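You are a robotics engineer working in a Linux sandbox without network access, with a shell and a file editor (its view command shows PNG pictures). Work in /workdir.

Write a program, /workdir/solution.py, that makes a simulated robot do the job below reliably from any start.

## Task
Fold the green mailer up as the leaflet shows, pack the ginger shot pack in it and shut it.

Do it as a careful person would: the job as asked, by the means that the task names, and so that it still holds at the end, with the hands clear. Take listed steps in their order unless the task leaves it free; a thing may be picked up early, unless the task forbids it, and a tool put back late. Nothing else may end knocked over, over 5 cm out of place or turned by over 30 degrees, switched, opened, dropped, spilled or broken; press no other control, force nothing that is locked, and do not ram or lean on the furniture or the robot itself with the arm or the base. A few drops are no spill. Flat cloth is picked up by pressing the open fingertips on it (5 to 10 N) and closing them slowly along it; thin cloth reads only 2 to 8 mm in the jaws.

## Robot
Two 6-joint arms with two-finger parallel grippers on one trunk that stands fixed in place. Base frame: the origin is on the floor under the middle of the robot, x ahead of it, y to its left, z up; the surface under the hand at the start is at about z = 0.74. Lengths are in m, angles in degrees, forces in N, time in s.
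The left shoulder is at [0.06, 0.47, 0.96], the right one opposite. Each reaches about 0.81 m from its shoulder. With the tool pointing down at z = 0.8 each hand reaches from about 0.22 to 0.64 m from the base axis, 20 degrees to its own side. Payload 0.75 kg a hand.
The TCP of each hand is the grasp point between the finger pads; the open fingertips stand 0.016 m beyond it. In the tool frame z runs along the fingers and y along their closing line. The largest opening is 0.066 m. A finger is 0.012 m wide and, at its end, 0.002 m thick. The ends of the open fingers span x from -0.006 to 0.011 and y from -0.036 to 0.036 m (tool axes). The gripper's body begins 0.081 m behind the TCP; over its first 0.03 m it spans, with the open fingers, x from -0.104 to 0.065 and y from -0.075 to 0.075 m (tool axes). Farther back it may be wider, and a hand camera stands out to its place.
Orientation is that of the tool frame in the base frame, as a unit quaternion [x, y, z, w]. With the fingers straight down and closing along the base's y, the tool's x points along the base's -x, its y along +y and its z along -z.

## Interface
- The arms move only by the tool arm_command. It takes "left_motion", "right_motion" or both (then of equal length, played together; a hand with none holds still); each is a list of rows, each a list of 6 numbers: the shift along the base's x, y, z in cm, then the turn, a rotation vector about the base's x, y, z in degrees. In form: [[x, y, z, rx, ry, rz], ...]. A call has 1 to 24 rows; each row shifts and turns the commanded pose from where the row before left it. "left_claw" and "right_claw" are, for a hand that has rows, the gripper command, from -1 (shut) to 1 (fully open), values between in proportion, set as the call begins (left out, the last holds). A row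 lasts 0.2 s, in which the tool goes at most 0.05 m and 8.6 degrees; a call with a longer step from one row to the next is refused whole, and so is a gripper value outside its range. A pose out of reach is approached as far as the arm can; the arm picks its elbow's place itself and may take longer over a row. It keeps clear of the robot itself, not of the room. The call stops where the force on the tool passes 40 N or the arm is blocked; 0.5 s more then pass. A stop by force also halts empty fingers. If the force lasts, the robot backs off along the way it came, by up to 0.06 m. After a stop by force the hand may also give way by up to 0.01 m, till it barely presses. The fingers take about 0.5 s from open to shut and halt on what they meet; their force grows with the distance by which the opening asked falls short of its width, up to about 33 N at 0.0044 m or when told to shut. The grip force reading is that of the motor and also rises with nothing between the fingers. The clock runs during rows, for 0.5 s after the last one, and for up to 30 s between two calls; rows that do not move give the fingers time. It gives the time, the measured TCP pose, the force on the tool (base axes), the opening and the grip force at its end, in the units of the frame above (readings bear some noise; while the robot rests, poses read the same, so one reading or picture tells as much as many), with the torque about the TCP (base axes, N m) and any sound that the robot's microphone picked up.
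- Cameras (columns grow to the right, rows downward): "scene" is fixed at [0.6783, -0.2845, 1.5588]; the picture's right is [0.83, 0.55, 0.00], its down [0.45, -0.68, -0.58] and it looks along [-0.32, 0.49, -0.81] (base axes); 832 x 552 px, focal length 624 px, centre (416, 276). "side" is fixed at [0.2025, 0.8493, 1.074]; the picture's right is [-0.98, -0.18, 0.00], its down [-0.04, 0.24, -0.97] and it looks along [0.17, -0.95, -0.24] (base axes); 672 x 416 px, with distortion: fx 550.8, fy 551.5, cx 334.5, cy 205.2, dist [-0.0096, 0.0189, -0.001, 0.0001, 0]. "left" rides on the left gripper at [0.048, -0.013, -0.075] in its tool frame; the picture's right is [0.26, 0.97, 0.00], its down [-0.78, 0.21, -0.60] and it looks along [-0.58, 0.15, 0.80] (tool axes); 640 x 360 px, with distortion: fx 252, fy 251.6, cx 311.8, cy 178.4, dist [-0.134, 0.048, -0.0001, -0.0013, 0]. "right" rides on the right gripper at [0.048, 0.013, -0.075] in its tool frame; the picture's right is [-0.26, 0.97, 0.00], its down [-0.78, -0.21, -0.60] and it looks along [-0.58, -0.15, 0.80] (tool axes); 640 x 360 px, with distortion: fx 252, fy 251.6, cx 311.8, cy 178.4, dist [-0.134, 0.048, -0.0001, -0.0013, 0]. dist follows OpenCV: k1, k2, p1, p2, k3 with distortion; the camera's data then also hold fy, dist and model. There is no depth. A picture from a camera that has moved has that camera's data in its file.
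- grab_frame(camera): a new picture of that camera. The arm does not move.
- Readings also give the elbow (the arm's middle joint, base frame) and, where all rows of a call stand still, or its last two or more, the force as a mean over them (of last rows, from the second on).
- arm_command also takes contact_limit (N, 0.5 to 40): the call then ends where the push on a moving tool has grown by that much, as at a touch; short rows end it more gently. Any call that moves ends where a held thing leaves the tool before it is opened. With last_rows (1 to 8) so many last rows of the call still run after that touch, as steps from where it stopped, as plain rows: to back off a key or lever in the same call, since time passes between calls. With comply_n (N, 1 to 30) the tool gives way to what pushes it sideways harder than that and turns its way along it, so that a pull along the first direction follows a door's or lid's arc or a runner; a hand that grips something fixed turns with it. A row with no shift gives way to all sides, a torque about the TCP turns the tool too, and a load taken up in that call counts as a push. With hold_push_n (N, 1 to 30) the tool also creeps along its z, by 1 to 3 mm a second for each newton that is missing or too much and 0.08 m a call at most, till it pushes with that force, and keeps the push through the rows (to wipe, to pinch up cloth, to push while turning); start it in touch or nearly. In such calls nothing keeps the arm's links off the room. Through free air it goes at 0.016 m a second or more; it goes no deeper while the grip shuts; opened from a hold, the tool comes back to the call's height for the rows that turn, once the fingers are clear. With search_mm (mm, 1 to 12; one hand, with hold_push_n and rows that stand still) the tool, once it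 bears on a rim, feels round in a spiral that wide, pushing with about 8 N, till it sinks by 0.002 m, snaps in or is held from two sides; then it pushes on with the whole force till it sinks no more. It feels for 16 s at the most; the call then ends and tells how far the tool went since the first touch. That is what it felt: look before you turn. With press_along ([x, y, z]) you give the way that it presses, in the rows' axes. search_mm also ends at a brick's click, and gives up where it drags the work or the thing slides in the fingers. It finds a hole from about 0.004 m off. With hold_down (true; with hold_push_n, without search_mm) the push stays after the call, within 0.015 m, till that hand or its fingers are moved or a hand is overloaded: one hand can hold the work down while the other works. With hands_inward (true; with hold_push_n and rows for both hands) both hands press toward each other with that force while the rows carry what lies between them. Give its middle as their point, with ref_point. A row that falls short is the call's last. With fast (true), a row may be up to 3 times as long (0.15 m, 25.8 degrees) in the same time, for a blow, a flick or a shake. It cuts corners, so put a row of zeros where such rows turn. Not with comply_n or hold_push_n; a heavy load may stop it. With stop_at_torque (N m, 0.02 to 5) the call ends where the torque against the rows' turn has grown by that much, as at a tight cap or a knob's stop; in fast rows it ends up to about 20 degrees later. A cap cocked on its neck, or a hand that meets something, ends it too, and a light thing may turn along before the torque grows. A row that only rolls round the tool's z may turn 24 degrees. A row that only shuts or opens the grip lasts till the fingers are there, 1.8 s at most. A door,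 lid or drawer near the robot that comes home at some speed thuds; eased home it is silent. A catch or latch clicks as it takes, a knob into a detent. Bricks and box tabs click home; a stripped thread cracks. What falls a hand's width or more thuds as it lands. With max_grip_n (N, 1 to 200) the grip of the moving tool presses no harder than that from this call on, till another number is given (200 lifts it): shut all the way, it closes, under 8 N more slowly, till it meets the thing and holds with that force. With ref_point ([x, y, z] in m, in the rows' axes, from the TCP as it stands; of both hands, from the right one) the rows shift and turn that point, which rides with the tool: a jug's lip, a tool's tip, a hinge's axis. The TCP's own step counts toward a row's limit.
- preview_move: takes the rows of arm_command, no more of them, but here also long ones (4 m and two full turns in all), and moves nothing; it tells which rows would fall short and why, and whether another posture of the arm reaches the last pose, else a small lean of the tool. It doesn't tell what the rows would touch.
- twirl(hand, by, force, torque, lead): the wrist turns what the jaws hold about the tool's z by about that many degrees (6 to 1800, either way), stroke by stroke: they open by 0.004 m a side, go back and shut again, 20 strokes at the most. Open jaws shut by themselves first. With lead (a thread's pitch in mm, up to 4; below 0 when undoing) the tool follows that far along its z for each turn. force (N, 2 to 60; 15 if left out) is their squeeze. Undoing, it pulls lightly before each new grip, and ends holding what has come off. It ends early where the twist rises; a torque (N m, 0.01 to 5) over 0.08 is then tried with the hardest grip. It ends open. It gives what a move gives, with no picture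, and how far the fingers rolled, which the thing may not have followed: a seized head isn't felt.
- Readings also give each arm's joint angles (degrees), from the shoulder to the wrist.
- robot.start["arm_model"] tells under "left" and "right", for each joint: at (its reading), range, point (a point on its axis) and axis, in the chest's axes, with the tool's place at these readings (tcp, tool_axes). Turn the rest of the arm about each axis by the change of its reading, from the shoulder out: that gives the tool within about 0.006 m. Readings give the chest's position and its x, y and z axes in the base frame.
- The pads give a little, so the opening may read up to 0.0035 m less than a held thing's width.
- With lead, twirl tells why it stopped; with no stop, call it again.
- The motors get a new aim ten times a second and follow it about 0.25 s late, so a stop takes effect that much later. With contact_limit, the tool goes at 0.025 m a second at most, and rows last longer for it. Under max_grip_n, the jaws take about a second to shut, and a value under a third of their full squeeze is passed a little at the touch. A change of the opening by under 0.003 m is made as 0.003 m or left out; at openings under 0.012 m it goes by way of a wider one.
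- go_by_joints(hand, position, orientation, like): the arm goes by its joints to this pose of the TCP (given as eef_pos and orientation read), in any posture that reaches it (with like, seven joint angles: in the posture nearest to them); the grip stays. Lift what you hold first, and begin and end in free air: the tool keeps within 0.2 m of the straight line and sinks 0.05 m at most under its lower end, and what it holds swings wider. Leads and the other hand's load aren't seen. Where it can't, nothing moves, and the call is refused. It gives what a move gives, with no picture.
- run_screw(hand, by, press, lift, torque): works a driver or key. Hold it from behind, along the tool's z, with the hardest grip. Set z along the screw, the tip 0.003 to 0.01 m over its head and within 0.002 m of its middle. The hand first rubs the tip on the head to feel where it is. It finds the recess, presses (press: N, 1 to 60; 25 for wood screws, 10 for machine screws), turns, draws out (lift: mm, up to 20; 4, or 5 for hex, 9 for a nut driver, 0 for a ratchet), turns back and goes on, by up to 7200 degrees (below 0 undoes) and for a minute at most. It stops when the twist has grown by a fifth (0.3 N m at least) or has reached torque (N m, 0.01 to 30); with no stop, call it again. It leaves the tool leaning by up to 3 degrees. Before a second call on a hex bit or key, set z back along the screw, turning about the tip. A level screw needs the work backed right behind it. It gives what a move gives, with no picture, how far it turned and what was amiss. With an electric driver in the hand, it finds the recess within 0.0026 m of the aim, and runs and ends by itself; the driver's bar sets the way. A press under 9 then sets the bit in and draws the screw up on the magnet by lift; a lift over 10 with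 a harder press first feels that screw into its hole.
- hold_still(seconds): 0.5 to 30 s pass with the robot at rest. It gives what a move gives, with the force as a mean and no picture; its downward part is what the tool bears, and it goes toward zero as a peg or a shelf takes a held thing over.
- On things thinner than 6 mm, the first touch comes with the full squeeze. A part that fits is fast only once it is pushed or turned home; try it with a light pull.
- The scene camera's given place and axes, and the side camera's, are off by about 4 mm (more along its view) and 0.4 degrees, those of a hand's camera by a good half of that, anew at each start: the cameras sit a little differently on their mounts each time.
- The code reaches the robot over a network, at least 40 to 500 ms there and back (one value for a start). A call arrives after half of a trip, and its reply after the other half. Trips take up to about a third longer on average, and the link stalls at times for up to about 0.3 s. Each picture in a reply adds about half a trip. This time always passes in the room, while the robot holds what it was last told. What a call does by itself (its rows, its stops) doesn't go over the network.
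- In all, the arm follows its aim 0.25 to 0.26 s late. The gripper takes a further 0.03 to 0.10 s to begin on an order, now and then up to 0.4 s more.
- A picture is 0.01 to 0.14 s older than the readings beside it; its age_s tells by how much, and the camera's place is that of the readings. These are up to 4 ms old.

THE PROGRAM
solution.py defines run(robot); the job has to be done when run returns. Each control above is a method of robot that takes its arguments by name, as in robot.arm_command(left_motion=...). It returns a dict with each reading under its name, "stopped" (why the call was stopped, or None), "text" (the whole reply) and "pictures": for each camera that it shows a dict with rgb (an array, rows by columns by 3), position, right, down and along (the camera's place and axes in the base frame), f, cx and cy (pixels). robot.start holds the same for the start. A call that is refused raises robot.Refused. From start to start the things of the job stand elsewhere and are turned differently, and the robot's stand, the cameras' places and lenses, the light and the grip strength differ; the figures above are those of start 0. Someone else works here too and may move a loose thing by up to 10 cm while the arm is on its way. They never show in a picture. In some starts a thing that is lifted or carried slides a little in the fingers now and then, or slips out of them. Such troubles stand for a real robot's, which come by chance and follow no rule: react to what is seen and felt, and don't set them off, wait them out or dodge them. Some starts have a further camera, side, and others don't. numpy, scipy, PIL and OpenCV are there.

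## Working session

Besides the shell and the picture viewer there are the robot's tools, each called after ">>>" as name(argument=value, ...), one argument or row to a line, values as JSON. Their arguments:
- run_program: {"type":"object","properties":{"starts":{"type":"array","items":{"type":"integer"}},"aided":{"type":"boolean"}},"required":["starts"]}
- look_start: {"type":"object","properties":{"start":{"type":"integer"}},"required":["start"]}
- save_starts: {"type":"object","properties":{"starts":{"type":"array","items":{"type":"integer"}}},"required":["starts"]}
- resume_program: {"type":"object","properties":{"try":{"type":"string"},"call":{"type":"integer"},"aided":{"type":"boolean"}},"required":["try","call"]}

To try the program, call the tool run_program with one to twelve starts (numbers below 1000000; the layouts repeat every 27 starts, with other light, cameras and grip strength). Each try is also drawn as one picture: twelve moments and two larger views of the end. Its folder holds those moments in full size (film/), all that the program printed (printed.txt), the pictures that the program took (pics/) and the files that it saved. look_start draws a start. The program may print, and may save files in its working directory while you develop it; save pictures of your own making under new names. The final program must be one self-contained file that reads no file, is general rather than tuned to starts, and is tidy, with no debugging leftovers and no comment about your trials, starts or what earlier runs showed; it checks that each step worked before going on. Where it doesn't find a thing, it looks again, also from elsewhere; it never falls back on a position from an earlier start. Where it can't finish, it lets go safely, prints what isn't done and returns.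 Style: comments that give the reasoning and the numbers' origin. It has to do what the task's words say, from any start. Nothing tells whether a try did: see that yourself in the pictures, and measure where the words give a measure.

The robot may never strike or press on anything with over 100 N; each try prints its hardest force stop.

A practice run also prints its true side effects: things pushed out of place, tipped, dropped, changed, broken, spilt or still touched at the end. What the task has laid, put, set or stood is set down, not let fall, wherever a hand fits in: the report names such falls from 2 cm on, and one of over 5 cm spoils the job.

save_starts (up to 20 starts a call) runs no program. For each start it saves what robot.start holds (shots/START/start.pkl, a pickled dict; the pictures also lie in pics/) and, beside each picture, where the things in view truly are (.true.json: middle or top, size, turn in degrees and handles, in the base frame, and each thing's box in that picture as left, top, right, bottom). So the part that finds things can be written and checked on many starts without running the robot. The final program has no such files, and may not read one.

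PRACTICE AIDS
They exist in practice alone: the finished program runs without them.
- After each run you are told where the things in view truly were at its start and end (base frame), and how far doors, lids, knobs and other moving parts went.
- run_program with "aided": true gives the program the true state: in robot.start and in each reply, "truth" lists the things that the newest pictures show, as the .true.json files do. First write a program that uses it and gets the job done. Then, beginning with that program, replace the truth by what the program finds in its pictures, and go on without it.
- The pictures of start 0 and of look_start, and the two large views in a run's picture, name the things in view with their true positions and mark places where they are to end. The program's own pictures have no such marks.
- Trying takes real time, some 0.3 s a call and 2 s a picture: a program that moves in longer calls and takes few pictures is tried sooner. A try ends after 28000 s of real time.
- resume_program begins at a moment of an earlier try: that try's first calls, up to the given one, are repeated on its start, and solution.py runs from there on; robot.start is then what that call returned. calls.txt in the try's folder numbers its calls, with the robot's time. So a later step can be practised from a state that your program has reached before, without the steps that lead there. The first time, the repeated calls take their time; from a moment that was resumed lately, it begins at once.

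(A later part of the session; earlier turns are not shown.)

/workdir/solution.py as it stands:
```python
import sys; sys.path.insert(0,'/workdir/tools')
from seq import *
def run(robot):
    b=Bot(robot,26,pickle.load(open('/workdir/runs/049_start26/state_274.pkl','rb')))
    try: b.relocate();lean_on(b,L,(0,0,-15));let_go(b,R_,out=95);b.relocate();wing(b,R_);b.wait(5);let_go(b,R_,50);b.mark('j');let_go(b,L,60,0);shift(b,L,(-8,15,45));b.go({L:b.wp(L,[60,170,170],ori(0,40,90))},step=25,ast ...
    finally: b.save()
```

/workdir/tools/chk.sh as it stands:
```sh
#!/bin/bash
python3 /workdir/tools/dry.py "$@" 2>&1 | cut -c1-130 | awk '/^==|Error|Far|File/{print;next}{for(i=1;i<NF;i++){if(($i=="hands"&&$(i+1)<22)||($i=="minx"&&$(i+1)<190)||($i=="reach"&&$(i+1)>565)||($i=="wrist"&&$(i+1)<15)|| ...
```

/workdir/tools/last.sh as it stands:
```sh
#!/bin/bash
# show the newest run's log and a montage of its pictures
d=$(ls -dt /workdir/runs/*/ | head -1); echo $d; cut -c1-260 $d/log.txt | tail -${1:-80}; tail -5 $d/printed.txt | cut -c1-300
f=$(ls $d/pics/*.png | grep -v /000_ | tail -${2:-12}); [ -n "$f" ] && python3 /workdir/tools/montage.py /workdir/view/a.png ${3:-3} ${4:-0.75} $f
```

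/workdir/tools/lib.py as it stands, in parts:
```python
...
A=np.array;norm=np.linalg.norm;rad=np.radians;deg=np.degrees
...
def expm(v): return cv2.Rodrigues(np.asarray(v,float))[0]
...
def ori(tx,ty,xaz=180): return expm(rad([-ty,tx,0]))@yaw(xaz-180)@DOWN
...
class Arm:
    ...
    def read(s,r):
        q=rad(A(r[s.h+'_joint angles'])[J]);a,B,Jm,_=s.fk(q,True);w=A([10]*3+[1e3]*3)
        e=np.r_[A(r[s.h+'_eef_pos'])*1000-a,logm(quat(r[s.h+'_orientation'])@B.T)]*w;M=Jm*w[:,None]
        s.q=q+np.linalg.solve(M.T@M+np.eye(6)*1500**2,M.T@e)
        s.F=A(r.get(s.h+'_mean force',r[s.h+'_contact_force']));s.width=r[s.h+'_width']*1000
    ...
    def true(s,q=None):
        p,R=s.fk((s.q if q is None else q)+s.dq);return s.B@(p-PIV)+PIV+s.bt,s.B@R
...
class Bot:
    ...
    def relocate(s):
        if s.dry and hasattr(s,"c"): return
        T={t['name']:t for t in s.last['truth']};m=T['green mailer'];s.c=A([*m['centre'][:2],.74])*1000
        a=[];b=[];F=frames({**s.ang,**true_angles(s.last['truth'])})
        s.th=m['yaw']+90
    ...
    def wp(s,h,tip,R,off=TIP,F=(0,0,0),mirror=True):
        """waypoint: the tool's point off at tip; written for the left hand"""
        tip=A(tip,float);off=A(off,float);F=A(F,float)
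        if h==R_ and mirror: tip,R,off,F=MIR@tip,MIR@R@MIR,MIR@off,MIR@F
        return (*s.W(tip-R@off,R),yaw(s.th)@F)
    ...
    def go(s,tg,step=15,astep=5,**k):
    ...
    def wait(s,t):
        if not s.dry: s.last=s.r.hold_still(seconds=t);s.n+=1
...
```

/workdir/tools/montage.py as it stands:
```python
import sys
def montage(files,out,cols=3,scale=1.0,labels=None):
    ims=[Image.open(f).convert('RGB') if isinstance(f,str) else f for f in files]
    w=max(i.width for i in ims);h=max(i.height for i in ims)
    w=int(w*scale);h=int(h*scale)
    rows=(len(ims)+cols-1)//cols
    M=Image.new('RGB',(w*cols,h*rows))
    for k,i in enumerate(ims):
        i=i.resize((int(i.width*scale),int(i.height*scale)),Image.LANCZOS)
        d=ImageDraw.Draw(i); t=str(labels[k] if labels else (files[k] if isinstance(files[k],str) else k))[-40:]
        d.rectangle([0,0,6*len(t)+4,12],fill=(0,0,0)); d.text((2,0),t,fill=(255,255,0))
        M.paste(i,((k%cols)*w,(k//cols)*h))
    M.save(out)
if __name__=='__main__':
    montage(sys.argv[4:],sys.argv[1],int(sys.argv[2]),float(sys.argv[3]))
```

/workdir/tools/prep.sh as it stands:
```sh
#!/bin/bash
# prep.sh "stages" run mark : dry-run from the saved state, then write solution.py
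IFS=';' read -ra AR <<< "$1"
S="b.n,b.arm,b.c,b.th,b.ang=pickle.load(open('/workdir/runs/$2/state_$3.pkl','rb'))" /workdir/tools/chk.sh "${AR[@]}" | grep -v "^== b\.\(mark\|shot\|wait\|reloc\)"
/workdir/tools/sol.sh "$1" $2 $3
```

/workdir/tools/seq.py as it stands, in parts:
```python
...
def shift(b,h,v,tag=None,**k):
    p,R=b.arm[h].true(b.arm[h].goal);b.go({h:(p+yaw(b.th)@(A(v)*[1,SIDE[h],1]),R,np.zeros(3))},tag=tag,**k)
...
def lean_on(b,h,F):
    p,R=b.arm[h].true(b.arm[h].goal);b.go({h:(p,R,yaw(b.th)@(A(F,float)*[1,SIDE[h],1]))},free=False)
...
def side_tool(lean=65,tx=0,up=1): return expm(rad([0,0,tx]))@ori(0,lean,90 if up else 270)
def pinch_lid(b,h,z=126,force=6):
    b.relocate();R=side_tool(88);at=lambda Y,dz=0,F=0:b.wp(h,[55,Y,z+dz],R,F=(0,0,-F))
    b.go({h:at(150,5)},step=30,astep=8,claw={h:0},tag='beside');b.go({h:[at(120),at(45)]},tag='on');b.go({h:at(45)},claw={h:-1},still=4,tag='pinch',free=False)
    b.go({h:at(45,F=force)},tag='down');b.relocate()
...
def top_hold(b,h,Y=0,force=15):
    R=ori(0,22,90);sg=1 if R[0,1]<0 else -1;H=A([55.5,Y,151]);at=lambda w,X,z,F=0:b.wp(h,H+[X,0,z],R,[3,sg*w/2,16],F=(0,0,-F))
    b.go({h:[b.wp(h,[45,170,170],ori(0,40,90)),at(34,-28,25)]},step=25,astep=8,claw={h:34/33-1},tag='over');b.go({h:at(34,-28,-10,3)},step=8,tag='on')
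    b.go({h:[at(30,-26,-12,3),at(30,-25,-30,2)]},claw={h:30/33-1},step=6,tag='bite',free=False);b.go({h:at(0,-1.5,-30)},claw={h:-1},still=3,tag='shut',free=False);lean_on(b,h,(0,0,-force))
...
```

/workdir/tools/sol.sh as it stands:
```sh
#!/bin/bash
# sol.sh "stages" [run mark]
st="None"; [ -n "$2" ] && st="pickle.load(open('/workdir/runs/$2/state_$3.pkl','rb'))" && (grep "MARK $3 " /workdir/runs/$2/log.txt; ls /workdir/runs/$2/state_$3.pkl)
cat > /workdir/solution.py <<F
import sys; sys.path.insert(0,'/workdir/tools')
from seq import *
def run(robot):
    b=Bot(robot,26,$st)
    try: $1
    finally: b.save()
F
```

```bash
cd /workdir; python3 - <<'E'
p='/workdir/tools/seq.py'
s=open(p).read()
s=s[:s.index("def pinch_lid(")]
s+='''def top_hold(b,h,Y=-8,force=15):
    R=ori(0,22,90);at=lambda z,F=0,dY=0:b.wp(h,[55,Y+dY,z],R,F=(0,0,-F))
    b.go({h:[b.wp(h,[55,170,170],ori(0,35,90)),at(175,0,110)]},step=25,astep=8,claw={h:0},tag='over');b.go({h:[at(172,0,40),at(142)]},tag='on')
    b.go({h:at(142)},claw={h:-1},still=3,tag='pinch',free=False);b.go({h:at(142,force)},tag='down');b.relocate()
def top_off(b,h):
    lean_on(b,h,(0,0,0));b.go({h:b.wp(h,[55,0,150],ori(0,22,90))},claw={h:0},still=2);b.go({h:[b.wp(h,[55,40,172],ori(0,22,90)),b.wp(h,[55,165,170],ori(0,35,90))]},step=25,tag='off')
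def wing(b,h,z=118):
    R=side_tool(85);sg=1 if R[0,1]<0 else -1;H=A([55.5,77.2,z]);n='wing'+LET[h];w=36
    at=lambda w,X,Y,F=(0,0):b.wp(h,H+[X,Y,0],R,[3,sg*w/2,16],F=(*F,0))
    b.go({h:at(w,18,65)},step=30,astep=8,claw={h:w/33-1},tag='beside');b.go({h:at(w,18,25)},tag='behind')
    for t,X,Y,F in((20,-10,27,(-2,0)),(45,-26,24,(-2,-1)),(65,-33,12,(-1,-2)),(90,-30,0,(0,-2)),(105,-28,-6,(0,-2))):
        b.ang[n]=t;b.go({h:at(w,X,Y,F)},step=6,tag=t,free=False)
    b.ang[n]=140;b.go({h:[at(27,-23,-10,(0,-2)),at(27,-22,-27,(0,-1))]},claw={h:27/33-1},step=6,tag='bite',free=False)
    b.ang[n]=172;b.go({h:at(0,-1.5,-27)},claw={h:-1},still=3,tag='shut',free=False)
def let_go(b,h,w=30,out=75):
    p,R=b.arm[h].true(b.arm[h].goal);b.go({h:(p,R,np.zeros(3))},claw={h:w/33-1},still=2);shift(b,h,(0,out,5),'out')
def lidM(a): return expm([0,-rad(a),0])
LH=A([52.5,0,49.5])
def tuck(b,h,Y=0,w=34):
    R=ori(0,22,90);sg=1 if R[0,1]<0 else -1;H=A([55.5,Y,151])
    at=lambda X,z,F=(0,0),tx=0:b.wp(h,H+[X,0,z],ori(tx,22,90),[3,sg*w/2,16],F=(F[0],0,F[1]))
    lean_on(b,h,(0,0,0));b.go({h:b.wp(h,[55,10,165],R)},claw={h:0},still=2);b.go({h:[b.wp(h,[55,60,175],R),b.wp(h,[55,115,180],R)]},step=20)
    p,Rw,F=at(22,27,tx=-12);b.go({h:[(p+[0,115*SIDE[h],5],Rw,F),(p,Rw,F)]},step=20,claw={h:w/33-1},tag='behind')
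    for t,X,z,F,tx in((20,-10,29,(-3,0),-12),(45,-28,26,(-4,-2),-12),(65,-35,14,(-2,-3),-8),(90,-31,0,(0,-5),-3),(110,-27,-9,(0,-5),0)):
        b.ang['tuck']=t;b.go({h:at(X,z,F,tx)},step=6,tag=t,free=False)
def stop(b,h,Y=0):
    R=ori(8,50,90);at=lambda X,Y,z,F=0:b.wp(h,[X,Y,z],R,F=(-F,0,0))
    b.go({h:[b.wp(h,[90,170,90],ori(0,65,90)),at(90,130,50)]},step=25,astep=8,claw={h:-1});b.go({h:[at(90,Y,20),at(68,Y,20)]},tag='stop')
def shut(b,h,Y=0,w=34):
    R0=ori(0,22,90);sg=1 if R0[0,1]<0 else -1
    def at(a,lean,F=5,s=92,n=26):
        M=lidM(a);return b.wp(h,LH+M@A([-n,Y,s]),expm([0,-rad(lean),0])@R0,[3,sg*w/2,16],F=M@A([-.5,0,-F]))
    for a,lean in((10,3),(25,8),(40,13),(55,20),(62,25),(68,30),(74,35)):
        b.ang['lid']=a;b.go({h:at(a,lean)},step=6,tag=a,free=False)
    def on(a,w,lean,s=72,F=(0,0),lift=0):
        M=lidM(a);return b.wp(h,LH+M@A([1.5+lift,Y,s]),expm([0,-rad(lean),0])@R0,[3,-sg*w/2,16],F=M@A([-F[0],0,-F[1]]))
    b.go({h:on(76,w,12,76,(2,0))},tag='wide',free=False)
    for a,F in((82,3),(88,5),(91,12)): b.ang['lid']=a;b.go({h:on(a,45,5,85,(F,0))},step=4,tag=a,free=False,still=3,claw={h:45/33-1})
    b.wait(5);b.go({h:on(88,45,5,85,lift=10)},tag='ease');b.go({h:on(88,45,5,85,lift=70)},tag='off')
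'''
open(p,'w').write(s)
E
Q="b.relocate();top_hold(b,R_);wing(b,L);b.wait(5);let_go(b,L,50);top_off(b,R_);b.mark('j');b.relocate();top_hold(b,L);wing(b,R_);lean_on(b,R_,(0,0,-6));b.mark('k');tuck(b,L);let_go(b,R_,40);b.mark('l');b.relocate();stop(b,R_);shut(b,L);b.shot('side','scene')"; tools/prep.sh "$Q" 048_start26 g | grep -v "\(wing[RL]\|tuck\|lid\)\** [0-9] "
```

```text
== top_hold(b,R_)
== wing(b,L)
== let_go(b,L,50)
== top_off(b,R_)
== top_hold(b,L)
== wing(b,R_)
== lean_on(b,R_,(0,0,-6))
== tuck(b,L)
== let_go(b,R_,40)
== stop(b,R_)
== shut(b,L)
MARK g call 253
/workdir/runs/048_start26/state_g.pkl
```

>>> resume_program(
  try="048_start26",
  call=253,
  aided=true,
)

```text
start 26: the program ran to its end; ended at 767 s after 62 calls; force stops 0; side effects: none; picture: runs/052_start26/film.png
truly, at the start (base frame, m): green mailer middle [0.358, 0.054, 0.741], turned -93.0 degrees; ginger shot pack middle [0.537, -0.212, 0.758], turned 97.0 degrees; green mailer inside top [0.362, 0.054, 0.743], turned -93.0 degrees; kale wad middle [0.481, -0.35, 0.764], turned -85.0 degrees; pineapple cube middle [0.41, -0.375, 0.764], turned -111.0 degrees; green mailer right inner wall middle [0.35, -0.112, 0.741], turned to 0.0 degrees (shut 90.0, open 0.0); green mailer right wall top middle [0.351, -0.085, 0.741], turned to 0.0 degrees (shut 90.0, open 0.0); kale wad middle [0.477, -0.407, 0.764], turned -98.0 degrees; pineapple cube middle [0.405, -0.435, 0.764], turned -97.0 degrees; green mailer right back ear middle [0.428, -0.057, 0.741], turned to 0.0 degrees (shut 90.0, open 0.0); green mailer right outer wall middle [0.353, -0.058, 0.741], turned to 0.0 degrees (shut 90.0, open 0.0); green mailer front wall middle [0.282, 0.058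, 0.741], turned to 0.0 degrees (shut 90.0, open 0.0); small chopping board middle [0.445, -0.435, 0.746], turned -90.0 degrees; green mailer left front ear middle [0.288, 0.165, 0.741], turned to -0.0 degrees (shut 90.0, open 0.0); green mailer right lid wing middle [0.506, -0.047, 0.741], turned to 0.0 degrees (shut 90.0, open 0.0); green mailer right front ear middle [0.278, -0.05, 0.741], turned to -0.0 degrees (shut 90.0, open 0.0)
truly, at the end (base frame, m): green mailer middle [0.353, 0.032, 0.741], turned -96.0 degrees; green mailer back wall middle [0.405, 0.026, 0.766], turned to 91.3 degrees (shut 90.0, open 0.0); green mailer lid middle [0.353, 0.032, 0.787], turned to 91.3 degrees (shut 90.0, open 0.0); green mailer right inner wall middle [0.344, -0.049, 0.767], turned to 97.6 degrees (shut 90.0, open 0.0); green mailer right wall top middle [0.343, -0.052, 0.79], turned to 81.5 degrees (shut 90.0, open 0.0); green mailer right outer wall middle [0.343, -0.056, 0.766], turned to 89.5 degrees (shut 90.0, open 0.0); green mailer front wall middle [0.301, 0.038, 0.765], turned to 89.2 degrees (shut 90.0, open 0.0); green mailer left lid wing middle [0.361, 0.105, 0.77], turned to 101.7 degrees (shut 90.0, open 0.0); green mailer left wall top middle [0.363, 0.117, 0.79], turned to 82.1 degrees (shut 90.0, open 0.0); green mailer left outer wall middle [0.363, 0.12, 0.766], turned to 89.5 degrees (shut 90.0, open 0.0); kale wad middle [0.481, -0.35, 0.764], turned -85.0 degrees; leaflet middle [0.801, 0.088, 0.873], turned -109.0 degrees; pineapple cube middle [0.41, -0.375, 0.764], turned -111.0 degrees; kale wad middle [0.477, -0.407, 0.764], turned -98.0 degrees; small chopping board middle [0.445, -0.435, 0.746], turned -90.0 degrees
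truly, parts that move: green mailer right inner wall turns from 90 (shut) to 0 (open) degrees: 0 at the start, 0 to 97.6 on the way, 97.6 at the end; green mailer right wall top turns from 90 (shut) to 0 (open) degrees: 0 at the start, 0 to 81.5 on the way, 81.5 at the end; green mailer right back ear turns from 90 (shut) to 0 (open) degrees: 0 at the start, 0 to 0 on the way, 0 at the end; green mailer right outer wall turns from 90 (shut) to 0 (open) degrees: 0 at the start, 0 to 89.5 on the way, 89.5 at the end; green mailer front wall turns from 90 (shut) to 0 (open) degrees: 0 at the start, 0 to 89.7 on the way, 89.2 at the end; green mailer left front ear turns from 90 (shut) to 0 (open) degrees: -0 at the start, -0 to 89.4 on the way, 89.4 at the end; green mailer right lid wing turns from 90 (shut) to 0 (open) degrees: 0 at the start, 0 to 172 on the way, 103.3 at the end; green mailer right front ear turns from 90 (shut) to 0 (open) degrees: -0 at the start, -0 to -0 on the way, -0 at the end
```

```bash
cd /workdir; tools/last.sh 80 0 2>&1 | sed -E 's/ F\([^)]*\)//g' | cut -c1-130| tail -82; python3 tools/crop.py - 1.3 2 side scene
```

```text
/workdir/runs/052_start26/
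254 over r(54,102,175) e(-1.5,0.2,0.4) w33/0 | 0,0,1 0 0 front=90 back=90 bearL=89 fearL=89 outerL=89 topL=82 innerL=97 innerR=98
255 on r(56,-8,142) e(1.1,-0.3,-0.3) w33/0 | 0,0,1 0 0 
256 pinch r(55,-9,141) e(0.3,-1.1,-0.9) w2/29 | 1,0,1 0 0 
257 down r(54,-9,141) e(-0.5,-1.0,-1.2) w2/28 | 1,0,1 0 0 
258 beside l(93,144,117) e(1.8,1.6,-1.0) w36/0 | 0,0,1 0 0 
259 behind l(92,103,118) e(0.1,0.4,-0.5) w36/0 | 0,0,1 0 0 
260 20 l(64,104,118) e(0.3,-0.4,0.4) w35/0 | 0,0,1 0 0 wingL=21
261 45 l(48,101,120) e(0.8,0.0,2.0) w36/0 | 0,0,1 0 0 wingL=48
262 65 l(41,90,121) e(0.2,0.5,2.9) w36/0 | 0,0,1 0 0 wingL=72
263 90 l(41,76,119) e(-2.2,-1.3,1.2) w36/1 | 0,0,1 0 0 wingL=97
264 105 l(43,70,119) e(-2.8,-1.4,0.9) w36/1 | 0,0,1 0 0 wingL=109
265 bite l(46,51,118) e(-0.5,1.1,0.5) w27/0 | 0,0,1 0 0 wingL=146
266 shut l(51,50,118) e(-3.3,-0.4,0.2) w6/29 | 0,-2,1 0 0 wingL=172
269 out l(55,125,126) e(0.9,-0.3,2.8) w50/0 | 0,-2,1 0 0 wingL=102
272 off r(57,166,169) e(1.6,0.5,-0.6) w33/0 | 1,-1,1 1 0 
MARK j call 272
273 over l(55,101,174) e(0.3,-0.9,-0.6) w33/0 | 0,0,1 0 0 
274 on l(54,-6,143) e(-0.5,1.6,1.0) w33/0 | 0,0,1 0 0 
275 pinch l(56,-9,143) e(0.9,-1.1,1.5) w2/29 | 2,-1,1 -1 0 
276 down l(55,-9,143) e(0.2,-0.9,1.3) w2/29 | 3,-1,1 -1 0 
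277 beside r(89,143,117) e(-2.8,0.3,-0.9) w36/0 | 0,0,1 0 0 
278 behind r(92,103,118) e(0.7,0.7,-0.4) w36/0 | 0,0,1 0 0 
279 20 r(65,103,118) e(1.6,-0.8,0.4) w35/0 | 0,0,1 0 0 wingR=22
280 45 r(49,100,119) e(1.4,-0.9,1.5) w35/0 | 0,0,1 0 0 wingR=50
281 65 r(42,89,120) e(1.3,-0.3,1.8) w36/0 | 0,0,1 0 0 wingR=74
282 90 r(40,75,119) e(-3.2,-2.5,1.2) w36/0 | 0,0,1 0 0 wingR=99
283 105 r(42,69,118) e(-3.5,-2.4,0.4) w36/1 | 0,0,1 0 0 wingR=111
284 bite r(47,49,117) e(-0.5,-1.2,-0.7) w27/0 | 0,0,1 0 0 wingR=148
285 shut r(50,48,117) e(-3.8,-2.3,-0.7) w6/29 | -1,0,1 0 0 wingR=172
MARK k call 286
290 behind l(95,2,181) e(1.3,1.1,-0.5) w33/0 | 0,1,2 0 1 
291 20 l(65,4,181) e(2.6,3.1,-2.9) w32/0 | 1,2,1 1 0 lid=3 tuck=17
292 45 l(48,4,177) e(3.7,3.4,-3.7) w32/0 | 1,2,1 1 0 tuck=34
293 65 l(44,4,173) e(6.4,3.4,5.8) w32/0 | 1,2,1 1 0 tuck=45
294 90 l(42,2,155) e(0.8,1.7,3.0) w33/0 | 1,2,1 1 0 tuck=89
295 110 l(47,1,145) e(1.2,1.3,3.1) w33/0 | 3,2,1 0 0 lid=2 tuck=114
297 out r(55,126,126) e(0.9,0.4,2.9) w40/0 | 3,2,1 0 0 wingR=104
MARK l call 297
299 stop r(73,3,20) e(5.5,3.0,-0.0) w0/23 | 5,21,1 -3 0 wingR=107
300 10 l(26,1,135) e(-1.7,0.8,-1.8) w33/0 | 5,22,1 -3 0 back=91 lid=10 tuck=117
301 25 l(10,2,126) e(2.8,1.6,1.6) w34/2 | 4,22,1 -4 0 lid=18 tuck=116 wingR=103
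302 40 l(-7,1,110) e(3.5,1.3,3.1) w34/2 | 4,22,1 -4 0 lid=33
303 55 l(-19,1,93) e(2.4,1.1,5.8) w34/3 | 4,22,1 -4 0 lid=48
304 62 l(-23,0,81) e(2.3,0.4,3.8) w34/4 | 4,22,1 -4 0 lid=58
305 68 l(-26,1,72) e(1.4,0.9,3.2) w34/3 | 4,22,1 -4 0 lid=65
306 74 l(-28,0,63) e(1.1,0.2,3.1) w34/3 | 4,22,1 -4 0 lid=72
STOP 307 stopped in row 6 (left hand): the held thing left the tool; the commanded pose is now the measured one
308 82 l(-51,1,59) e(3.1,1.3,-2.0) w45/1 | -9,22,1 -6 0 lid=81 tuck=97
309 88 l(-52,2,51) e(2.9,1.8,-0.7) w45/1 | -9,22,1 -6 0 lid=88 tuck=92
310 91 l(-53,3,47) e(2.2,2.9,-0.6) w45/0 | -10,23,1 -6 0 lid=91 tuck=88
312 ease l(-54,1,59) e(0.7,1.3,-2.8) w44/0 | -11,24,1 -6 0 
313 off l(-53,-1,124) e(-0.4,-0.6,2.1) w44/0 | -11,24,1 -6 0 
['376_side.png', '377_scene.png']
```

View /workdir/view/a.png

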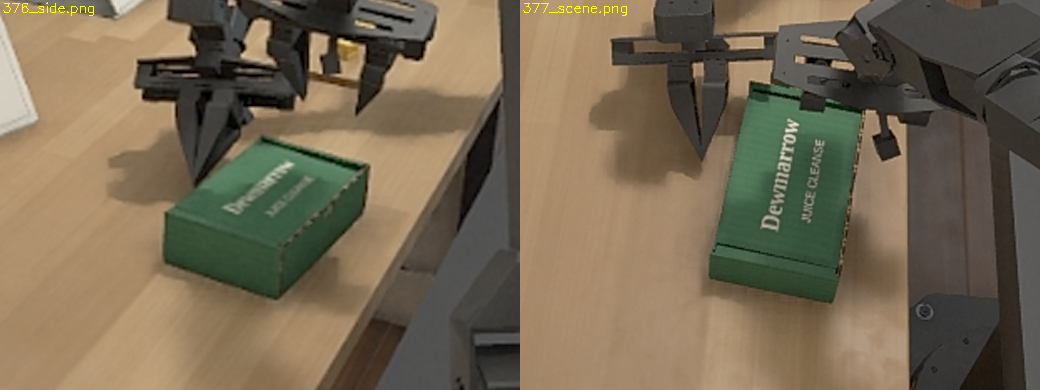

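```bash
cd /workdir; cp tools/seq.py tools/seq_v1.py; cat tools/layouts.py; cat tools/cal_an2.py; sed -n 1,54p tools/dev.py | cut -c1-220 | tail -25; python3 tools/layouts.py
```

```text
import sys; sys.path.insert(0,'/workdir/tools')
from common import *
from model import *
def top(s,px=.0035):
    st=start(s);cam=st['pictures']['scene'];T=truth(s);c,th=flat_pose(T)
    xs=np.arange(.85,.05,-px);ys=np.arange(.55,-.55,-px);X,Y=np.meshgrid(xs,ys,indexing='ij')
    uv=project(cam,np.stack([X,Y,X*0+.74],-1)).astype(np.float32);im=cv2.remap(cam['rgb'],uv[...,0],uv[...,1],cv2.INTER_AREA)[...,::-1].copy()
    f=lambda P:np.c_[(.55-P[:,1])/px,(.85-P[:,0])/px].round().astype(np.int32)
    R=rodr((0,0,1),th)
    for k,P in polys({}).items(): cv2.polylines(im,[f(P@R.T/1000+np.r_[c,0])],True,(255,255,0),1)
    for f_ in glob.glob(f'/workdir/shots/{s}/pics/*.true.json'):
      for t in json.load(open(f_))['things']:
        if 'mailer' in t['name'] and 'leaf' not in t['name'] or 'size' not in t or 'centre' not in t: continue
        P=np.array([[1,1,0],[1,-1,0],[-1,-1,0],[-1,1,0]])*np.array(t['size'])/2@rodr((0,0,1),np.radians(t['yaw'])).T+t['centre'];cv2.polylines(im,[f(P)],True,(0,0,255) if 'ginger shot pack'==t['name'] else (255,0,255),1)
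    cv2.drawMarker(im,tuple(f(np.array([[.33,0]]))[0].tolist()),(255,255,255),0,8)
    cv2.putText(im,str(s),(3,14),0,.5,(255,255,255),1);return im
I=[top(s) for s in range(27)];I+=[I[0]*0]*3
cv2.imwrite('/workdir/view/a.png',np.vstack([np.hstack(I[i:i+5]) for i in range(0,30,5)]))
exec(open('tools/cal_an.py').read().split('for s in(26,16)')[0])
import copy
for s in(26,16):
  for h in('left','right'):
    K=Kin(start(s),h);D=[o for o in out if o['s']==s and o['h']==h]
    rec=pickle.load(open(f'runs/005_start{s}/rec.pkl','rb'))
    for o in D:
        o['g']=grav(K,o['q']);o['dir']=K.ik(*o['cmd'],o['q'])-o['q']
        dR=o['R']@o['R0'].T;o['e']=np.r_[o['t']+dR@(o['p']-o['t0'])-o['p'],Rot.from_matrix(dR).as_rotvec()]
    md=np.mean([o['dir'] for o in D],0);qm=np.mean([o['q'] for o in D],0)
    def res(x,mode):
        r=[]
        for o in D:
            dq=x[:6].copy()
            if 'g' in mode: dq+=x[12:18]*o['g']
            if 's' in mode: dq+=x[18:24]*(o['q']-qm)
            if 'd' in mode: dq+=x[30:36]*(o['dir']-md)
            p0,R0=K.fk(o['q']);p1,R1=K.fk(o['q']+dq)
            if 'b' in mode:
                B=Rot.from_rotvec(x[27:30]).as_matrix();p1=B@(p1-[.35,0,.8])+[.35,0,.8]+x[24:27];R1=B@R1
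            dR=R1@R0.T@o['T']@Rot.from_rotvec(x[9:12]).as_matrix()@o['T'].T
            e=np.r_[p1-p0+o['T']@x[6:9],Rot.from_matrix(dR).as_rotvec()]
            r.append(o['e']-e)
        return np.array(r)
    for mode in('b','s','d','bs','bg','bsdg'):
        f=lambda x:np.r_[(res(x,mode)/([.0005]*3+[.003]*3)).ravel(),x[:6]/.05,x[6:9]/.003,x[9:12]/.005,x[12:18]/.02,x[18:24]/.03,x[24:27]/.01,x[27:30]/.02,x[30:]/1]
        x=least_squares(f,np.zeros(36),loss='soft_l1').x;r=res(x,mode)
        print(s,h,mode,'rms',r[:,:3].std(0)*1000,np.degrees(r[:,3:].std(0)),'q',np.degrees(x[:6]),'mount',x[6:9]*1000,np.degrees(x[9:12]),*([x[24:27]*1000,np.degrees(x[27:30])] if mode=='b' else [x[18:24]*100] if mode=='s' else [x[30:]] if mode=='d' else []))
                p,R=tg[h][i];dp=np.asarray(p)-cur[h][0];rv=Rot.from_matrix(R@cur[h][1].T).as_rotvec(degrees=True)
                n=max(n,int(np.ceil(np.linalg.norm(dp)/step)),int(np.ceil(np.linalg.norm(rv)/astep)));d[h]=(dp,rv)
            for h in tg:
                dp,rv=d[h]
                for j in range(n):
                    rows[h].append([*(dp/n*100),*(rv/n)]);poses[h].append((cur[h][0]+dp*(j+1)/n,Rot.from_rotvec(rv*(j+1)/n,degrees=True).as_matrix()@cur[h][1]))
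                cur[h]=poses[h][-1]
        for h in tg: rows[h]+=[[0]*6]*still; poses[h]+=[poses[h][-1]]*still
        N=len(next(iter(rows.values())))
        for a in range(0,N,24):
            for h in tg: s.cmd[h]=poses[h][min(N,a+24)-1]
            r=s.raw(**{h+'_motion':[[float(x) for x in q] for q in rows[h][a:a+24]] for h in tg},**k)
            if r['stopped']:
                for h in tg: s.cmd[h]=s.pose(h)
                return r
        return r
    def shot(s,cam):
        r=s.r.grab_frame(camera=cam); s.n+=1
        p=r['pictures'][cam]
        s.rec.append(dict(kind='pic',n=s.n,cam=cam,pic=p,truth=r.get('truth'),cmd=dict(s.cmd),read={a:b for a,b in s.last.items() if a not in('pictures','truth')}))
        return p
    def show(s,h,tag=''):
        p,R=s.pose(h);c,C=s.cmd[h]
        s.p(s.n,tag,h,'cmd',c*1000,'err',(p-c)*1000,Rot.from_matrix(R@C.T).as_rotvec(degrees=True),'F',s.F(h),'w',s.last[h+'_width'])
    def save(s): pickle.dump(s.rec,open('rec.pkl','wb'))
```

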